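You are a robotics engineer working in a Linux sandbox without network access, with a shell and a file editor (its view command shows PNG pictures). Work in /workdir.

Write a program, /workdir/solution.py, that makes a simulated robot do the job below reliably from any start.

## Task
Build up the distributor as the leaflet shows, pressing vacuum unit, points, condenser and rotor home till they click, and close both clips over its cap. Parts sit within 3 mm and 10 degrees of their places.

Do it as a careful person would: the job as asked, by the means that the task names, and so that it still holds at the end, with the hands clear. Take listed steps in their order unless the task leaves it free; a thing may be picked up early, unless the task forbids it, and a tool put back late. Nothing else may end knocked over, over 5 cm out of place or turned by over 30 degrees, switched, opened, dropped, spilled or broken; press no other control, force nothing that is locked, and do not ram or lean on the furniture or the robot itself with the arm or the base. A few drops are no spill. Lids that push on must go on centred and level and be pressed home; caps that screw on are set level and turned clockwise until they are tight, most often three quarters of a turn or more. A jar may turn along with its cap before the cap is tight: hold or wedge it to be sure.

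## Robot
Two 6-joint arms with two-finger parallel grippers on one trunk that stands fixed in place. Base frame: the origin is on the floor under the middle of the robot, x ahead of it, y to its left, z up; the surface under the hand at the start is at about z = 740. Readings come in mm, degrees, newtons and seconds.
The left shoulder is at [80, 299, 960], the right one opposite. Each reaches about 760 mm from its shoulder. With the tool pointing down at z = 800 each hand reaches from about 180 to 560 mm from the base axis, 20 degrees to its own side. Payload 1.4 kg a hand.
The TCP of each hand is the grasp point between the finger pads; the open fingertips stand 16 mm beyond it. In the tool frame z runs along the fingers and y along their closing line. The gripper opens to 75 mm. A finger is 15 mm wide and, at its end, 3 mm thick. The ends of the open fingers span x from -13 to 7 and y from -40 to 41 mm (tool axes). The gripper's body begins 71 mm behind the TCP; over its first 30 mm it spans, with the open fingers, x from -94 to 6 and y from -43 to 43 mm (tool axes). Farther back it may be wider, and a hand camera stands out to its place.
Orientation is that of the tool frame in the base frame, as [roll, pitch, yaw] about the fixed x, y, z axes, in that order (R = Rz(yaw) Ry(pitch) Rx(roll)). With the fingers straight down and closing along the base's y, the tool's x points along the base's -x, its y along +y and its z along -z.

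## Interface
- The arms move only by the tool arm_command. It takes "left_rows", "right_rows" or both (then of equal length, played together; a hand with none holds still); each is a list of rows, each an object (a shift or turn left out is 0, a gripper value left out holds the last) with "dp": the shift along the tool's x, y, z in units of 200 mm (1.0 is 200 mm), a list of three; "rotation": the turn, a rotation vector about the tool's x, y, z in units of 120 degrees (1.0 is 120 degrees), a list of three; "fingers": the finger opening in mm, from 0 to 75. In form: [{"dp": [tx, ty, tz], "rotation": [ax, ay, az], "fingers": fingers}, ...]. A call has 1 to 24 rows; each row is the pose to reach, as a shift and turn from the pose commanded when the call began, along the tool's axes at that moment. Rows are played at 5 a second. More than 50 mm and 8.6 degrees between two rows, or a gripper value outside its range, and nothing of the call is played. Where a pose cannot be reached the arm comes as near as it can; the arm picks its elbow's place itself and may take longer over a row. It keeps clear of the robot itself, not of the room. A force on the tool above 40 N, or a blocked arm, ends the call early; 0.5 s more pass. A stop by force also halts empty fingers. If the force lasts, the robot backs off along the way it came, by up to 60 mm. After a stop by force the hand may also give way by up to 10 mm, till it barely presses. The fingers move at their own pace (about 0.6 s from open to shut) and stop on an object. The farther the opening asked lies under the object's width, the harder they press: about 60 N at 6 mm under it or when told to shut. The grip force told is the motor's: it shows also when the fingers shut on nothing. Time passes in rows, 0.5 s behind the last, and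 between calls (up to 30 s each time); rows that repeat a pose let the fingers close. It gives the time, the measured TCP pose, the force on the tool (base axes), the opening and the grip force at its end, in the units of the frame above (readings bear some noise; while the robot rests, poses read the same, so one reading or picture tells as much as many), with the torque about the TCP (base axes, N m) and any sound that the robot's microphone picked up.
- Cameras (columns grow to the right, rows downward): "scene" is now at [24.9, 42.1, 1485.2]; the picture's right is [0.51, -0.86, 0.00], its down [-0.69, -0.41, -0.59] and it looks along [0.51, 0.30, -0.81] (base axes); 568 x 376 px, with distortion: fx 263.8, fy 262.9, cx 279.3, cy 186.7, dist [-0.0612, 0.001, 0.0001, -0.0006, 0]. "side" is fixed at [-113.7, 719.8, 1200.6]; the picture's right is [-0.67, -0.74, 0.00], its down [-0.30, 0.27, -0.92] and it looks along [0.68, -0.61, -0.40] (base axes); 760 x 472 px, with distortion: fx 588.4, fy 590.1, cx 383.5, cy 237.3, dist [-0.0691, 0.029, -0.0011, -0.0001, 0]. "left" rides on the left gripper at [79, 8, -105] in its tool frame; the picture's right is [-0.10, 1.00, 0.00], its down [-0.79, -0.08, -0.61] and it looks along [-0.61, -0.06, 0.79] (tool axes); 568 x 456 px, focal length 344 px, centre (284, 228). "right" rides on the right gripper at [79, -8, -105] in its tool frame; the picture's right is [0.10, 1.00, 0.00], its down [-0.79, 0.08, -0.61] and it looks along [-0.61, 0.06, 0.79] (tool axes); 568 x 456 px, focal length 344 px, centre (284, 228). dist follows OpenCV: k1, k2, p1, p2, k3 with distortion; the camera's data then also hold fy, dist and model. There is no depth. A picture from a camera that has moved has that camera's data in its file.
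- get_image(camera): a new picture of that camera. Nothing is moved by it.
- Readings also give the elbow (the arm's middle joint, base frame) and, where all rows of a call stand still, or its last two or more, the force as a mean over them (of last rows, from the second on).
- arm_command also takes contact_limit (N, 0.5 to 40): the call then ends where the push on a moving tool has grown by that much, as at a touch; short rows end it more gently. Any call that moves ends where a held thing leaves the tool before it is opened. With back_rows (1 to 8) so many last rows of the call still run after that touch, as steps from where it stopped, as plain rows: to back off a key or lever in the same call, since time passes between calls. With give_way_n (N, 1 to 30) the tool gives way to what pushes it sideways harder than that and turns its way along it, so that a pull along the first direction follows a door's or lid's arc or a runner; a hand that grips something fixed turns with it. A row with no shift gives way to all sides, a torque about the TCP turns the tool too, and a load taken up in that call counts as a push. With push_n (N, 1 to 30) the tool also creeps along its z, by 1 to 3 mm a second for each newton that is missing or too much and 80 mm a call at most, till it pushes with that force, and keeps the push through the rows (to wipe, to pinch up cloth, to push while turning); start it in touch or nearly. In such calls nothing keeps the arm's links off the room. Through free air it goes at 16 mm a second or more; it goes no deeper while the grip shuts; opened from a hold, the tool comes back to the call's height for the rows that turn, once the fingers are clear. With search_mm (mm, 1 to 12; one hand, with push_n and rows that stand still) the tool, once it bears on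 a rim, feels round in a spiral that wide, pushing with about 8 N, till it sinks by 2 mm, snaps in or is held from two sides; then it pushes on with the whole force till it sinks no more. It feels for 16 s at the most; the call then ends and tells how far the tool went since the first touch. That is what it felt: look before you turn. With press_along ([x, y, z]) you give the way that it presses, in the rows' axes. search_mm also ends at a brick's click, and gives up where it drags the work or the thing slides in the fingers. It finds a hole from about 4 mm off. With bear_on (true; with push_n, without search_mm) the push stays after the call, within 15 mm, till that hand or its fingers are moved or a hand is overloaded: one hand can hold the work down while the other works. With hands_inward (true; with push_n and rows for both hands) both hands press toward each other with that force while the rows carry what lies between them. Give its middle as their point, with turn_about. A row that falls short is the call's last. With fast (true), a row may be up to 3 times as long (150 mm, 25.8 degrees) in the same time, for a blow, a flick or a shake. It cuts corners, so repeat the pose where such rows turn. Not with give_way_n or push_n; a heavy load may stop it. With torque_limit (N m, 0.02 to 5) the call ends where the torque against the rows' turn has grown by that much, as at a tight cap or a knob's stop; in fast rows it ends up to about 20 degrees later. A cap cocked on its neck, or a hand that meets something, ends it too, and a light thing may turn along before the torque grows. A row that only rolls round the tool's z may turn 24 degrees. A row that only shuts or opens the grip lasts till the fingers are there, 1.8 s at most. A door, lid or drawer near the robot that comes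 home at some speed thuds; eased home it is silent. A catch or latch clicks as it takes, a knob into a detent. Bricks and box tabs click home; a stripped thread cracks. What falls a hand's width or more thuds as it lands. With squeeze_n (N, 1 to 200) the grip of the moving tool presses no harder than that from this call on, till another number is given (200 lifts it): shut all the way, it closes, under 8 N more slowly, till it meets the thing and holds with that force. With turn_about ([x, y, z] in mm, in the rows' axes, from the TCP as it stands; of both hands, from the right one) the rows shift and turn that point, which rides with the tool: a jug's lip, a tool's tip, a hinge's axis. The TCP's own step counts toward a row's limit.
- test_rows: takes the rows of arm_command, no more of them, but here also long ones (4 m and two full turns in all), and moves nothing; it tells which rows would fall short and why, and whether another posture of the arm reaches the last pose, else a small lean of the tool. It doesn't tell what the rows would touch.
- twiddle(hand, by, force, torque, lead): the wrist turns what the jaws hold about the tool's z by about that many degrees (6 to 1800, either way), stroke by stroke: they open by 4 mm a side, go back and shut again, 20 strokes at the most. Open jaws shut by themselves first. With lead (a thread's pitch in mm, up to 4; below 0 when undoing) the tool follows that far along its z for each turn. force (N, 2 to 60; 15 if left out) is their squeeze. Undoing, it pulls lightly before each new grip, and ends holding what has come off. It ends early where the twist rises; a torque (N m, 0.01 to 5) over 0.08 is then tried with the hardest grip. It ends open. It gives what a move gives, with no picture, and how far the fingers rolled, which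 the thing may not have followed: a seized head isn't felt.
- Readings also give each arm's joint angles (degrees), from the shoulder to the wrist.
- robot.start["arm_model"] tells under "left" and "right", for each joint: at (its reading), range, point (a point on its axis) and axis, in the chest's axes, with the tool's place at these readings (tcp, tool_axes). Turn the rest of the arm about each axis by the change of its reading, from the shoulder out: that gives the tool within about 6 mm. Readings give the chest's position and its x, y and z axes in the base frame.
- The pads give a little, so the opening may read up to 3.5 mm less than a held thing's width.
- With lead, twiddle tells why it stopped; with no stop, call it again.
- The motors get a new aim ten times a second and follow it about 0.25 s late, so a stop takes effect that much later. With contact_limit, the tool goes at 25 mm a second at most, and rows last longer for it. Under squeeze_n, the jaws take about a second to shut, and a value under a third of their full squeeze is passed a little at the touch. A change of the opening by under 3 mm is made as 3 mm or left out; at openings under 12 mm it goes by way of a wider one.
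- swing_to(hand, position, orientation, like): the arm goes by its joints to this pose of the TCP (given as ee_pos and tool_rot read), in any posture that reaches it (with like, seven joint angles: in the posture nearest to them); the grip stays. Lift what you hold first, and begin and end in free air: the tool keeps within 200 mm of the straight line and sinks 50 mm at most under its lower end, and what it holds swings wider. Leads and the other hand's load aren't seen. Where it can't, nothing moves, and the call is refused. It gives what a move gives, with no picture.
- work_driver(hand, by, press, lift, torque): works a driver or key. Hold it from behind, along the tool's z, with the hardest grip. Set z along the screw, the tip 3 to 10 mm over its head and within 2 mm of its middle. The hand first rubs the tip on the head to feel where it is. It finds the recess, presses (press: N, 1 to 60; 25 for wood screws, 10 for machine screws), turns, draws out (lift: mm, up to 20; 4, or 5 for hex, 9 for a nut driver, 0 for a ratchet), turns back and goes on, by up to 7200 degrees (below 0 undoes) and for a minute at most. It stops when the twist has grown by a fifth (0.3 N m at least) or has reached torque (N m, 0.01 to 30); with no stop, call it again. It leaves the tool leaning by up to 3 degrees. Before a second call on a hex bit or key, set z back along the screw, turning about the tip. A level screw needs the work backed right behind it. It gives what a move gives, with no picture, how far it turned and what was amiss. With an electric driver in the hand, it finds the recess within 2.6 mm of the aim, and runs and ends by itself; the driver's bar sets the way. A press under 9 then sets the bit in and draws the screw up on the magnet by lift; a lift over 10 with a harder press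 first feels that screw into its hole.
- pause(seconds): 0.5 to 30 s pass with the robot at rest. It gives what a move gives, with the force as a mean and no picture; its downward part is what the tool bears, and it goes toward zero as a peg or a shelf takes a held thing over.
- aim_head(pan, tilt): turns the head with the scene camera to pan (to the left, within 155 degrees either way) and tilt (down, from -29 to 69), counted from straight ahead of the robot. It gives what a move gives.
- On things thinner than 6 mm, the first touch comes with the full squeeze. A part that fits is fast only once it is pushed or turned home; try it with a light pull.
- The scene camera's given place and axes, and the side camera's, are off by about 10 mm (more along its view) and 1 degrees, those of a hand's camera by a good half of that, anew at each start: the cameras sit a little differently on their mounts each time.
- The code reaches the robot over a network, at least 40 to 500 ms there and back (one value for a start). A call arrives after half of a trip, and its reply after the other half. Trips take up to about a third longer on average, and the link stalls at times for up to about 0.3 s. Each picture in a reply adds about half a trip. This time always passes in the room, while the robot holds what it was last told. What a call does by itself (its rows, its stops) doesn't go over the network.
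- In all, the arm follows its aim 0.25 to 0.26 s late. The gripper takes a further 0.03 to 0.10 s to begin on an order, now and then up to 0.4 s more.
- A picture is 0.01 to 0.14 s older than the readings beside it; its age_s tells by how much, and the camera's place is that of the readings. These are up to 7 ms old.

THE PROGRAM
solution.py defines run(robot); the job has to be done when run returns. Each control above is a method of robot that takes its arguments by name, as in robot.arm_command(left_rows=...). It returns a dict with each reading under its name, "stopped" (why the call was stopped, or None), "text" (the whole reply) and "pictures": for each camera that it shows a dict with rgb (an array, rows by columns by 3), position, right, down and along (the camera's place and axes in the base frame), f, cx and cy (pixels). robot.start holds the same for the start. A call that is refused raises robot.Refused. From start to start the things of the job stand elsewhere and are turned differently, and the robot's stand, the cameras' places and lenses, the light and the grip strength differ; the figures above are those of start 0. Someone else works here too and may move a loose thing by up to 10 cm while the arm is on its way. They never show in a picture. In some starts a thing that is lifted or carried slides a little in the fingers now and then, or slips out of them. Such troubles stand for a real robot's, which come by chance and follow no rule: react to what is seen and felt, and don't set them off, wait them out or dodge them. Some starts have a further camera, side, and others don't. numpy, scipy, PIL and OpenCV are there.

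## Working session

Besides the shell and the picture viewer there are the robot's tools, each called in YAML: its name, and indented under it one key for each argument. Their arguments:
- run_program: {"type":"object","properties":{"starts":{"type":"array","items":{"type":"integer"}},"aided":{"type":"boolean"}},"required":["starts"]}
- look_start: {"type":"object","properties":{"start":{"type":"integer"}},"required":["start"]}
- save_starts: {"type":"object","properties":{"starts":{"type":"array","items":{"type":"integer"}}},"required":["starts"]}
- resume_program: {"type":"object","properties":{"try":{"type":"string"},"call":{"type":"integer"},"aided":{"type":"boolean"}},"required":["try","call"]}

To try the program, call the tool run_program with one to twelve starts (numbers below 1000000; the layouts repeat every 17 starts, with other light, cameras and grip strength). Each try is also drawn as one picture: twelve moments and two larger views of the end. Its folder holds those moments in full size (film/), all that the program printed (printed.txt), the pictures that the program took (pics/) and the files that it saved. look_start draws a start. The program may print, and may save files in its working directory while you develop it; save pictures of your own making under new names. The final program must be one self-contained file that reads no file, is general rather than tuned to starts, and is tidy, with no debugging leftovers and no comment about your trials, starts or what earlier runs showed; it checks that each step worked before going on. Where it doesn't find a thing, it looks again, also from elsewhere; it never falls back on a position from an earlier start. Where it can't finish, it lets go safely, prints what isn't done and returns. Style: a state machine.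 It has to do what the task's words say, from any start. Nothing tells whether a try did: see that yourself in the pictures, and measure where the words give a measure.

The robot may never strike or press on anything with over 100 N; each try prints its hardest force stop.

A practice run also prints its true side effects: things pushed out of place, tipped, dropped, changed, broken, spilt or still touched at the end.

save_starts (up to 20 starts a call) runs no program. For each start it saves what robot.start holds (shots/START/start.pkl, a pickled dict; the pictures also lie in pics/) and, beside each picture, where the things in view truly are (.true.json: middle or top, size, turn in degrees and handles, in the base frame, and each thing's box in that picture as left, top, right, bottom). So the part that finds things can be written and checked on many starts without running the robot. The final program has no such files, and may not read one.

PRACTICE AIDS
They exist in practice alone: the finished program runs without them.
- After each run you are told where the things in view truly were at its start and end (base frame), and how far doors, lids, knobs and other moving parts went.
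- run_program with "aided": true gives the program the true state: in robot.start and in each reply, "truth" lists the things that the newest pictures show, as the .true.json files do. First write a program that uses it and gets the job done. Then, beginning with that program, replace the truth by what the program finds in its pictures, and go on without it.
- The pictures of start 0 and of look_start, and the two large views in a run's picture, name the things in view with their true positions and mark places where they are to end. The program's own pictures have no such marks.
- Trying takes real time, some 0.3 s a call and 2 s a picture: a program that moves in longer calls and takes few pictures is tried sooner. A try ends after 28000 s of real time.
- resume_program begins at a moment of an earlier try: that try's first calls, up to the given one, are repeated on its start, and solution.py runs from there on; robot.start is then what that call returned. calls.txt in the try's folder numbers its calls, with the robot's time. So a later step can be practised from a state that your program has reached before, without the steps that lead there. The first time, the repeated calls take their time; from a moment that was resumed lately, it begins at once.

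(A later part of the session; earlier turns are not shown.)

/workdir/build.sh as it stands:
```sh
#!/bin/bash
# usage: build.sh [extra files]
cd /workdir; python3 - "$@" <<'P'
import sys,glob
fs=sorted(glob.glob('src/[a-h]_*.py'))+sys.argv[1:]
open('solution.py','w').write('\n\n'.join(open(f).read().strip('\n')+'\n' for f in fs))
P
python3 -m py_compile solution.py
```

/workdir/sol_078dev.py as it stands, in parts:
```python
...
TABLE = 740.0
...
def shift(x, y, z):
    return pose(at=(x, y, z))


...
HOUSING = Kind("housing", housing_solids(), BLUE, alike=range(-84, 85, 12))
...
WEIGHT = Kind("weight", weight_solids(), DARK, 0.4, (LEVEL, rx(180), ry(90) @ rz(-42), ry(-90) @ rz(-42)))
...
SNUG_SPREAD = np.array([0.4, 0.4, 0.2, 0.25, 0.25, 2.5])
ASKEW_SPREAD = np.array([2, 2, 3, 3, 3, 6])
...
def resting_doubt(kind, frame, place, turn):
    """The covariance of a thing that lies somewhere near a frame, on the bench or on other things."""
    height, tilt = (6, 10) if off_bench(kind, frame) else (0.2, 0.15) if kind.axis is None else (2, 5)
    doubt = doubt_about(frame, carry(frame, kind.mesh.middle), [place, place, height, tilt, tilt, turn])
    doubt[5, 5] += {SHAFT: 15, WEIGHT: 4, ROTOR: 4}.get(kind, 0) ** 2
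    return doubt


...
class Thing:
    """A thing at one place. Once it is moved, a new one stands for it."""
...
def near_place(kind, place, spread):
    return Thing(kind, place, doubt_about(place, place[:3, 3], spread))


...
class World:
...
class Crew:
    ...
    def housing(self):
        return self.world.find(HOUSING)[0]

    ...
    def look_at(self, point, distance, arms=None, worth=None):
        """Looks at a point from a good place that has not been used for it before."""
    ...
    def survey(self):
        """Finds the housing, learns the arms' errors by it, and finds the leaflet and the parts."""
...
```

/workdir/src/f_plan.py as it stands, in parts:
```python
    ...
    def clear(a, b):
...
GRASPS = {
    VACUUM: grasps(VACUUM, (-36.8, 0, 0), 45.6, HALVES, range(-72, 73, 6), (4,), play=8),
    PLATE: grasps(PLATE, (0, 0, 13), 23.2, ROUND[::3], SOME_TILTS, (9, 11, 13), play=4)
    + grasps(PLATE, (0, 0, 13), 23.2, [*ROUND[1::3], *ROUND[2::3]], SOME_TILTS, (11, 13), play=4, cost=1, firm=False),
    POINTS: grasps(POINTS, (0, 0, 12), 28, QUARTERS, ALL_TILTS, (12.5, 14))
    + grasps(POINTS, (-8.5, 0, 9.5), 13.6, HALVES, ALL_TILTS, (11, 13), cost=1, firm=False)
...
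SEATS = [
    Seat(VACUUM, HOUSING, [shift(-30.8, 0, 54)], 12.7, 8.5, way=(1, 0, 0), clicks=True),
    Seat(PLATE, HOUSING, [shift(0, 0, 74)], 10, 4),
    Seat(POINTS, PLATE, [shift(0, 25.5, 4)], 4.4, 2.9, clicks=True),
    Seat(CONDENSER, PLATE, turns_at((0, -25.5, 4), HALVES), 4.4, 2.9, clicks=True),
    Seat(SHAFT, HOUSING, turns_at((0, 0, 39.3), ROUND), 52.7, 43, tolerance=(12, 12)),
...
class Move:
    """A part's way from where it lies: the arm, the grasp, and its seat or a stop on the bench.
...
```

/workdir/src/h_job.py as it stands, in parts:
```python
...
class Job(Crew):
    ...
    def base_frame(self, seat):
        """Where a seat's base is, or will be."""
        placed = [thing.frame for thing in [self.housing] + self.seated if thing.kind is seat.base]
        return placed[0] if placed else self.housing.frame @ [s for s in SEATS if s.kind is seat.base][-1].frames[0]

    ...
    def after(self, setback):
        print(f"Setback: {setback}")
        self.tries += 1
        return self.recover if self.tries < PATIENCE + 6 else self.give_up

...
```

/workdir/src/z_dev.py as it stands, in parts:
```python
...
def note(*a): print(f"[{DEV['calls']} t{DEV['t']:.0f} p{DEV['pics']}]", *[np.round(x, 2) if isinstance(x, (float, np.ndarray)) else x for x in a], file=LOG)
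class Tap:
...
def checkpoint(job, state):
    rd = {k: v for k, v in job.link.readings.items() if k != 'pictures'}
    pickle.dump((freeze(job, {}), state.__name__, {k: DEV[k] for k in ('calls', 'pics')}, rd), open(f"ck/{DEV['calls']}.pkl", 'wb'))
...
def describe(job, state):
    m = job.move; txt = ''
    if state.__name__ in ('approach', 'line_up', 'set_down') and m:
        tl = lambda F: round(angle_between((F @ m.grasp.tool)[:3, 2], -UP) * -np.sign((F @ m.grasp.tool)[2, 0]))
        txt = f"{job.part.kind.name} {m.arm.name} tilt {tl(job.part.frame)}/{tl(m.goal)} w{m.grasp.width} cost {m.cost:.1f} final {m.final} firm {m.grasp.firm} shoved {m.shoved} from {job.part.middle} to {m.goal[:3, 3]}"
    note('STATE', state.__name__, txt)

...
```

```bash
cd /workdir; cat > exp/slid.py <<'P'
def run(robot):
    import traceback
    tap = Tap(robot); job = Job(tap); _pl2 = World.place_leaflet
    def place(s, views):
        if not job.seated:
            for k in (0, 1, 2, 3, 5):
                seat = SEATS[k]; job.seated.append(near_place(seat.kind, job.base_frame(seat) @ seat.frames[0], SNUG_SPREAD)); s.things.append(job.seated[-1])
            job.step = 6; goal = job.base_frame(job.seat) @ job.seat.frames[0]
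            job.part = near_place(WEIGHT, goal, ASKEW_SPREAD); s.things.append(job.part)
        _pl2(s, views)
    World.place_leaflet = place
    try:
        job.survey(); arm = job.arms[0]
        job.move = Move(0, job.part, arm, GRASPS[WEIGHT][0], job.part.frame, True)
        job.look_at(job.part.middle, 190, [arm]); state = job.check
        while state:
            describe(job, state); checkpoint(job, state); was = state.__name__
            try: state = state()
            except Setback as setback:
                note('SETBACK', was, setback); state = job.after(setback)
    except Exception: note(traceback.format_exc()); print(traceback.format_exc()[-600:])
    print('step', job.step)
P
./build.sh src/z_dev.py exp/slid.py; ls runs | tail -2
```

```text
078_start294
078_start303
```

resume_program:
  try: "077_start294"
  call: 380

```text
start 294: the program ran to its end; ended at 885 s after 28 calls; force stops 0; side effects: none; picture: runs/079_start294/film.png
truly, at the start (base frame, mm): breaker plate middle [452.0, 23.0, 749.0], turned 99.0 degrees; distributor shaft middle [502.0, 331.0, 762.0], turned 47.0 degrees; advance weight middle [311.0, 51.0, 744.0], turned -68.0 degrees; advance weight middle [465.0, -100.0, 744.0], turned -167.0 degrees; distributor cap middle [611.0, -120.0, 790.0], turned 76.0 degrees; vacuum unit middle [349.0, 314.0, 763.0], turned -86.0 degrees; breaker points middle [419.0, 244.0, 747.0], turned 126.0 degrees; condenser middle [407.0, 453.0, 748.0], turned 147.0 degrees; rotor middle [619.0, 120.0, 749.0], turned -78.0 degrees; right spring clip middle [513.0, 94.0, 812.0], turned to 75.0 degrees (shut 0.0, open 75.0); jerky middle [408.0, 730.0, 750.0], turned 0.0 degrees; left spring clip middle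 [513.0, 256.0, 812.0], turned to 75.0 degrees (shut 0.0, open 75.0)
truly, at the end (base frame, mm): breaker plate middle [509.0, 175.0, 823.0], turned -90.0 degrees; distributor shaft middle [512.0, 175.0, 821.0], turned -90.0 degrees; advance weight middle [494.0, 183.0, 850.0], turned 130.0 degrees; advance weight middle [402.0, 420.0, 753.0], turned 169.0 degrees; distributor cap middle [611.0, -120.0, 790.0], turned 76.0 degrees; vacuum unit middle [451.0, 175.0, 794.0], turned -90.0 degrees; breaker points middle [513.0, 201.0, 826.0], turned -90.0 degrees; condenser middle [513.0, 149.0, 826.0], turned -90.0 degrees; rotor middle [336.0, 219.0, 749.0], turned -108.0 degrees; left spring clip middle [513.0, 256.0, 812.0], turned to 75.0 degrees (shut 0.0, open 75.0); brass thrust washer middle [398.0, -435.0, 744.0], turned -90.0 degrees; zinc anode middle [398.0, -510.0, 747.0], turned -90.0 degrees; jerky middle [408.0, 730.0, 750.0], turned 0.0 degrees; smoked cheese middle [563.0, 730.0, 751.0], turned 0.0 degrees; new propeller middle [523.0, -500.0, 757.0], turned -90.0 degrees; right spring clip middle [513.0, 94.0, 812.0], turned to 75.0 degrees (shut 0.0, open 75.0)
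truly, parts that move: right spring clip turns from 0 (shut) to 75 (open) degrees: 75 at the start, 75 to 75 on the way, 75 at the end; left spring clip turns from 0 (shut) to 75 (open) degrees: 75 at the start, 75 to 75 on the way, 75 at the end; green gift box inner wall turns from 90 (shut) to 0 (open) degrees: -0 at the start, -0 to -0 on the way, -0 at the end
el(arm, joints)
    ~~~~~~~~~~~^^^^^^^^^^^^^
  File "solution.py", line 1937, in travel
    arm.go(path)
    ~~~~~~^^^^^^
  File "solution.py", line 982, in go
    self.follow(path[1:], free=False)
    ~~~~~~~~~~~^^^^^^^^^^^^^^^^^^^^^^
  File "solution.py", line 957, in follow
    self.play(aims)
    ~~~~~~~~~^^^^^^
  File "solution.py", line 911, in play
    raise Setback(f"the {self.name} arm was stopped: {reply['stopped'] or 'out of reach'}")
<run_path>.Setback: the left arm was stopped: stopped in row 19 (left hand): the held thing left the tool; the commanded pose is now the measured one

step 0
```

```bash
cd /workdir; ./build.sh; d=$(ls -d runs/079* | head -1); echo $d; grep -E "STATE|SETBACK|TEXT|saw . weight|SIGHT|Trace|Error" $d/log.txt | cut -c1-190 | head -60
```

```text
runs/079_start294
[28 t885 p8] TEXT stopped in row 19 (left hand): the held thing left the tool; the commanded pose is now the measured one thud [] []
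[28 t885 p8] Traceback (most recent call last):
```

```bash
cd /workdir; python3 - <<'P'
import glob
c=[int(l.split()[0]) for l in open('runs/077_start294/calls.txt') if 'get_image' in l]
p=[n.split('/')[-1][:-4] for n in sorted(glob.glob('runs/077_start294/pics/*_left.png')+glob.glob('runs/077_start294/pics/*_right.png'))][2:]
print(len(c),len(p),[(a,b) for a,b in zip(c,p) if 355<int(b[:3])<390])
P
./build.sh src/z_dev.py exp/slid.py
```

```text
111 111 [(315, '357_left'), (317, '359_left'), (325, '367_left'), (331, '374_left'), (333, '376_left'), (335, '378_left'), (341, '384_right'), (343, '386_right')]
```

resume_program:
  try: "077_start294"
  call: 335

```text
start 294: the program ran to its end; ended at 848 s after 55 calls; force stops 0; side effects: none; picture: runs/080_start294/film.png
truly, at the start (base frame, mm): breaker plate middle [452.0, 23.0, 749.0], turned 99.0 degrees; distributor shaft middle [502.0, 331.0, 762.0], turned 47.0 degrees; advance weight middle [311.0, 51.0, 744.0], turned -68.0 degrees; advance weight middle [465.0, -100.0, 744.0], turned -167.0 degrees; distributor cap middle [611.0, -120.0, 790.0], turned 76.0 degrees; vacuum unit middle [349.0, 314.0, 763.0], turned -86.0 degrees; breaker points middle [419.0, 244.0, 747.0], turned 126.0 degrees; condenser middle [407.0, 453.0, 748.0], turned 147.0 degrees; rotor middle [619.0, 120.0, 749.0], turned -78.0 degrees; right spring clip middle [513.0, 94.0, 812.0], turned to 75.0 degrees (shut 0.0, open 75.0); jerky middle [408.0, 730.0, 750.0], turned 0.0 degrees; left spring clip middle [513.0, 256.0, 812.0], turned to 75.0 degrees (shut 0.0, open 75.0)
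truly, at the end (base frame, mm): breaker plate middle [509.0, 175.0, 823.0], turned -89.0 degrees; distributor shaft middle [512.0, 175.0, 821.0], turned -90.0 degrees; advance weight middle [494.0, 183.0, 850.0], turned 130.0 degrees; advance weight middle [465.0, -100.0, 744.0], turned -167.0 degrees; distributor cap middle [611.0, -120.0, 790.0], turned 76.0 degrees; vacuum unit middle [451.0, 175.0, 794.0], turned -90.0 degrees; breaker points middle [513.0, 201.0, 826.0], turned -90.0 degrees; condenser middle [513.0, 149.0, 826.0], turned -89.0 degrees; rotor middle [336.0, 219.0, 749.0], turned -108.0 degrees; left spring clip middle [513.0, 256.0, 812.0], turned to 75.0 degrees (shut 0.0, open 75.0); brass thrust washer middle [398.0, -435.0, 744.0], turned -90.0 degrees; zinc anode middle [398.0, -510.0, 747.0], turned -90.0 degrees; jerky middle [408.0, 730.0, 750.0], turned 0.0 degrees; smoked cheese middle [563.0, 730.0, 751.0], turned 0.0 degrees; new propeller middle [523.0, -500.0, 757.0], turned -90.0 degrees; right spring clip middle [513.0, 94.0, 812.0], turned to 75.0 degrees (shut 0.0, open 75.0)
truly, parts that move: right spring clip turns from 0 (shut) to 75 (open) degrees: 75 at the start, 75 to 75 on the way, 75 at the end; left spring clip turns from 0 (shut) to 75 (open) degrees: 75 at the start, 75 to 75 on the way, 75 at the end; green gift box inner wall turns from 90 (shut) to 0 (open) degrees: -0 at the start, -0 to -0 on the way, -0 at the end
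Traceback (most recent call last):
  File "solution.py", line 2836, in run
    job.survey(); arm = job.arms[0]
    ~~~~~~~~~~^^
  File "solution.py", line 2039, in survey
    views = [self.find_housing()]
             ~~~~~~~~~~~~~~~~~^^
  File "solution.py", line 2012, in find_housing
    raise Setback("the housing was not found")
<run_path>.Setback: the housing was not found

step 0
```

```bash
cd /workdir; ./build.sh; d=$(ls -d runs/080* | head -1); echo $d; grep -E "STATE|SETBACK|TEXT|saw . weight|SIGHT|Trace|Error" $d/log.txt | cut -c1-190 | head -60
```

```text
runs/080_start294
[55 t848 p16] Traceback (most recent call last):
```

```bash
cd /workdir; cat > exp/slid.py <<'P'
def run(robot):
    import traceback
    tap = Tap(robot); job = Job(tap); _pl2 = World.place_leaflet; done = []
    def furnish():
        s = job.world; s.things[:] = [t for t in s.things if t not in job.seated]; job.seated.clear()
        for k in (0, 1, 2, 3, 5):
            seat = SEATS[k]; job.seated.append(near_place(seat.kind, job.base_frame(seat) @ seat.frames[0], SNUG_SPREAD)); s.things.append(job.seated[-1])
    def find_housing():
        F = shift(513, 175, TABLE); job.world.things.append(Thing(HOUSING, F, resting_doubt(HOUSING, F, 3, 1))); furnish()
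        return job.look_at(job.housing.middle, 300, [job.arms[0]])
    job.find_housing = find_housing
    def place(s, views):
        if not done:
            done.append(1); furnish()
            job.step = 6; goal = job.base_frame(job.seat) @ job.seat.frames[0]
            job.part = near_place(WEIGHT, goal, ASKEW_SPREAD); s.things.append(job.part)
        _pl2(s, views)
    World.place_leaflet = place
    try:
        job.survey(); arm = job.arms[0]
        job.move = Move(0, job.part, arm, GRASPS[WEIGHT][0], job.part.frame, True)
        job.look_at(job.part.middle, 190, [arm]); state = job.check
        while state and job.step < 8:
            describe(job, state); checkpoint(job, state); was = state.__name__
            try: state = state()
            except Setback as setback:
                note('SETBACK', was, setback); state = job.after(setback)
    except Exception: note(traceback.format_exc()); print(traceback.format_exc()[-600:])
    print('step', job.step)
P
./build.sh src/z_dev.py exp/slid.py
```

```text
(no output)
```

resume_program:
  try: "077_start294"
  call: 335

```text
start 294: the program ran to its end; ended at 815 s after 29 calls; force stops 0; side effects: none; picture: runs/081_start294/film.png
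truly, at the start (base frame, mm): breaker plate middle [452.0, 23.0, 749.0], turned 99.0 degrees; distributor shaft middle [502.0, 331.0, 762.0], turned 47.0 degrees; advance weight middle [311.0, 51.0, 744.0], turned -68.0 degrees; advance weight middle [465.0, -100.0, 744.0], turned -167.0 degrees; distributor cap middle [611.0, -120.0, 790.0], turned 76.0 degrees; vacuum unit middle [349.0, 314.0, 763.0], turned -86.0 degrees; breaker points middle [419.0, 244.0, 747.0], turned 126.0 degrees; condenser middle [407.0, 453.0, 748.0], turned 147.0 degrees; rotor middle [619.0, 120.0, 749.0], turned -78.0 degrees; right spring clip middle [513.0, 94.0, 812.0], turned to 75.0 degrees (shut 0.0, open 75.0); jerky middle [408.0, 730.0, 750.0], turned 0.0 degrees; left spring clip middle [513.0, 256.0, 812.0], turned to 75.0 degrees (shut 0.0, open 75.0)
truly, at the end (base frame, mm): breaker plate middle [509.0, 175.0, 823.0], turned -89.0 degrees; distributor shaft middle [512.0, 175.0, 821.0], turned -90.0 degrees; advance weight middle [494.0, 183.0, 850.0], turned 130.0 degrees; advance weight middle [465.0, -100.0, 744.0], turned -167.0 degrees; distributor cap middle [611.0, -120.0, 790.0], turned 76.0 degrees; vacuum unit middle [451.0, 175.0, 794.0], turned -90.0 degrees; breaker points middle [513.0, 201.0, 826.0], turned -90.0 degrees; condenser middle [513.0, 149.0, 826.0], turned -89.0 degrees; rotor middle [336.0, 219.0, 749.0], turned -108.0 degrees; right spring clip middle [513.0, 94.0, 812.0], turned to 75.0 degrees (shut 0.0, open 75.0); left spring clip middle [513.0, 256.0, 812.0], turned to 75.0 degrees (shut 0.0, open 75.0); distributor leaflet middle [777.0, 175.0, 873.0], turned -90.0 degrees; brass thrust washer middle [398.0, -435.0, 744.0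], turned -90.0 degrees; zinc anode middle [398.0, -510.0, 747.0], turned -90.0 degrees; new propeller middle [523.0, -500.0, 757.0], turned -90.0 degrees
truly, parts that move: right spring clip turns from 0 (shut) to 75 (open) degrees: 75 at the start, 75 to 75 on the way, 75 at the end; left spring clip turns from 0 (shut) to 75 (open) degrees: 75 at the start, 75 to 75 on the way, 75 at the end
Traceback (most recent call last):
  File "solution.py", line 2847, in run
    describe(job, state); checkpoint(job, state); was = state.__name__
                          ~~~~~~~~~~^^^^^^^^^^^^
  File "solution.py", line 2776, in checkpoint
    pickle.dump((freeze(job, {}), state.__name__, {k: DEV[k] for k in ('calls', 'pics')}, rd), open(f"ck/{DEV['calls']}.pkl", 'wb'))
    ~~~~~~~~~~~^^^^^^^^^^^^^^^^^^^^^^^^^^^^^^^^^^^^^^^^^^^^^^^^^^^^^^^^^^^^^^^^^^^^^^^^^^^^^^^^^^^^^^^^^^^^^^^^^^^^^^^^^^^^^^^^^^^^^
AttributeError: Can't get local object 'run.<locals>.find_housing'

step 6
```

```bash
cd /workdir; ./build.sh; cmp solution.py sol_078.py && echo tidy; awk 'length>120' solution.py | wc -l; d=$(ls -d runs/081* | head -1); echo $d; grep -E "STATE|SETBACK|TEXT|saw . weight|SIGHT|Trace|Error" $d/log.txt | cut -c1-170 | head -50
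```

```text
tidy
0
runs/081_start294
[23 t795 p9]   saw l weight 0.71 0.70 1.00 at [ 468.63 -101.48  744.3 ] miss [-0.    0.   -0.1   0.    0.01 -0.  ] noise [ 0.    0.06 -0.04 -0.04  0.    0.  ] 0.1
[29 t815 p11] STATE check 
[29 t815 p11] Traceback (most recent call last):
AttributeError: Can't get local object 'run.<locals>.find_housing'
```

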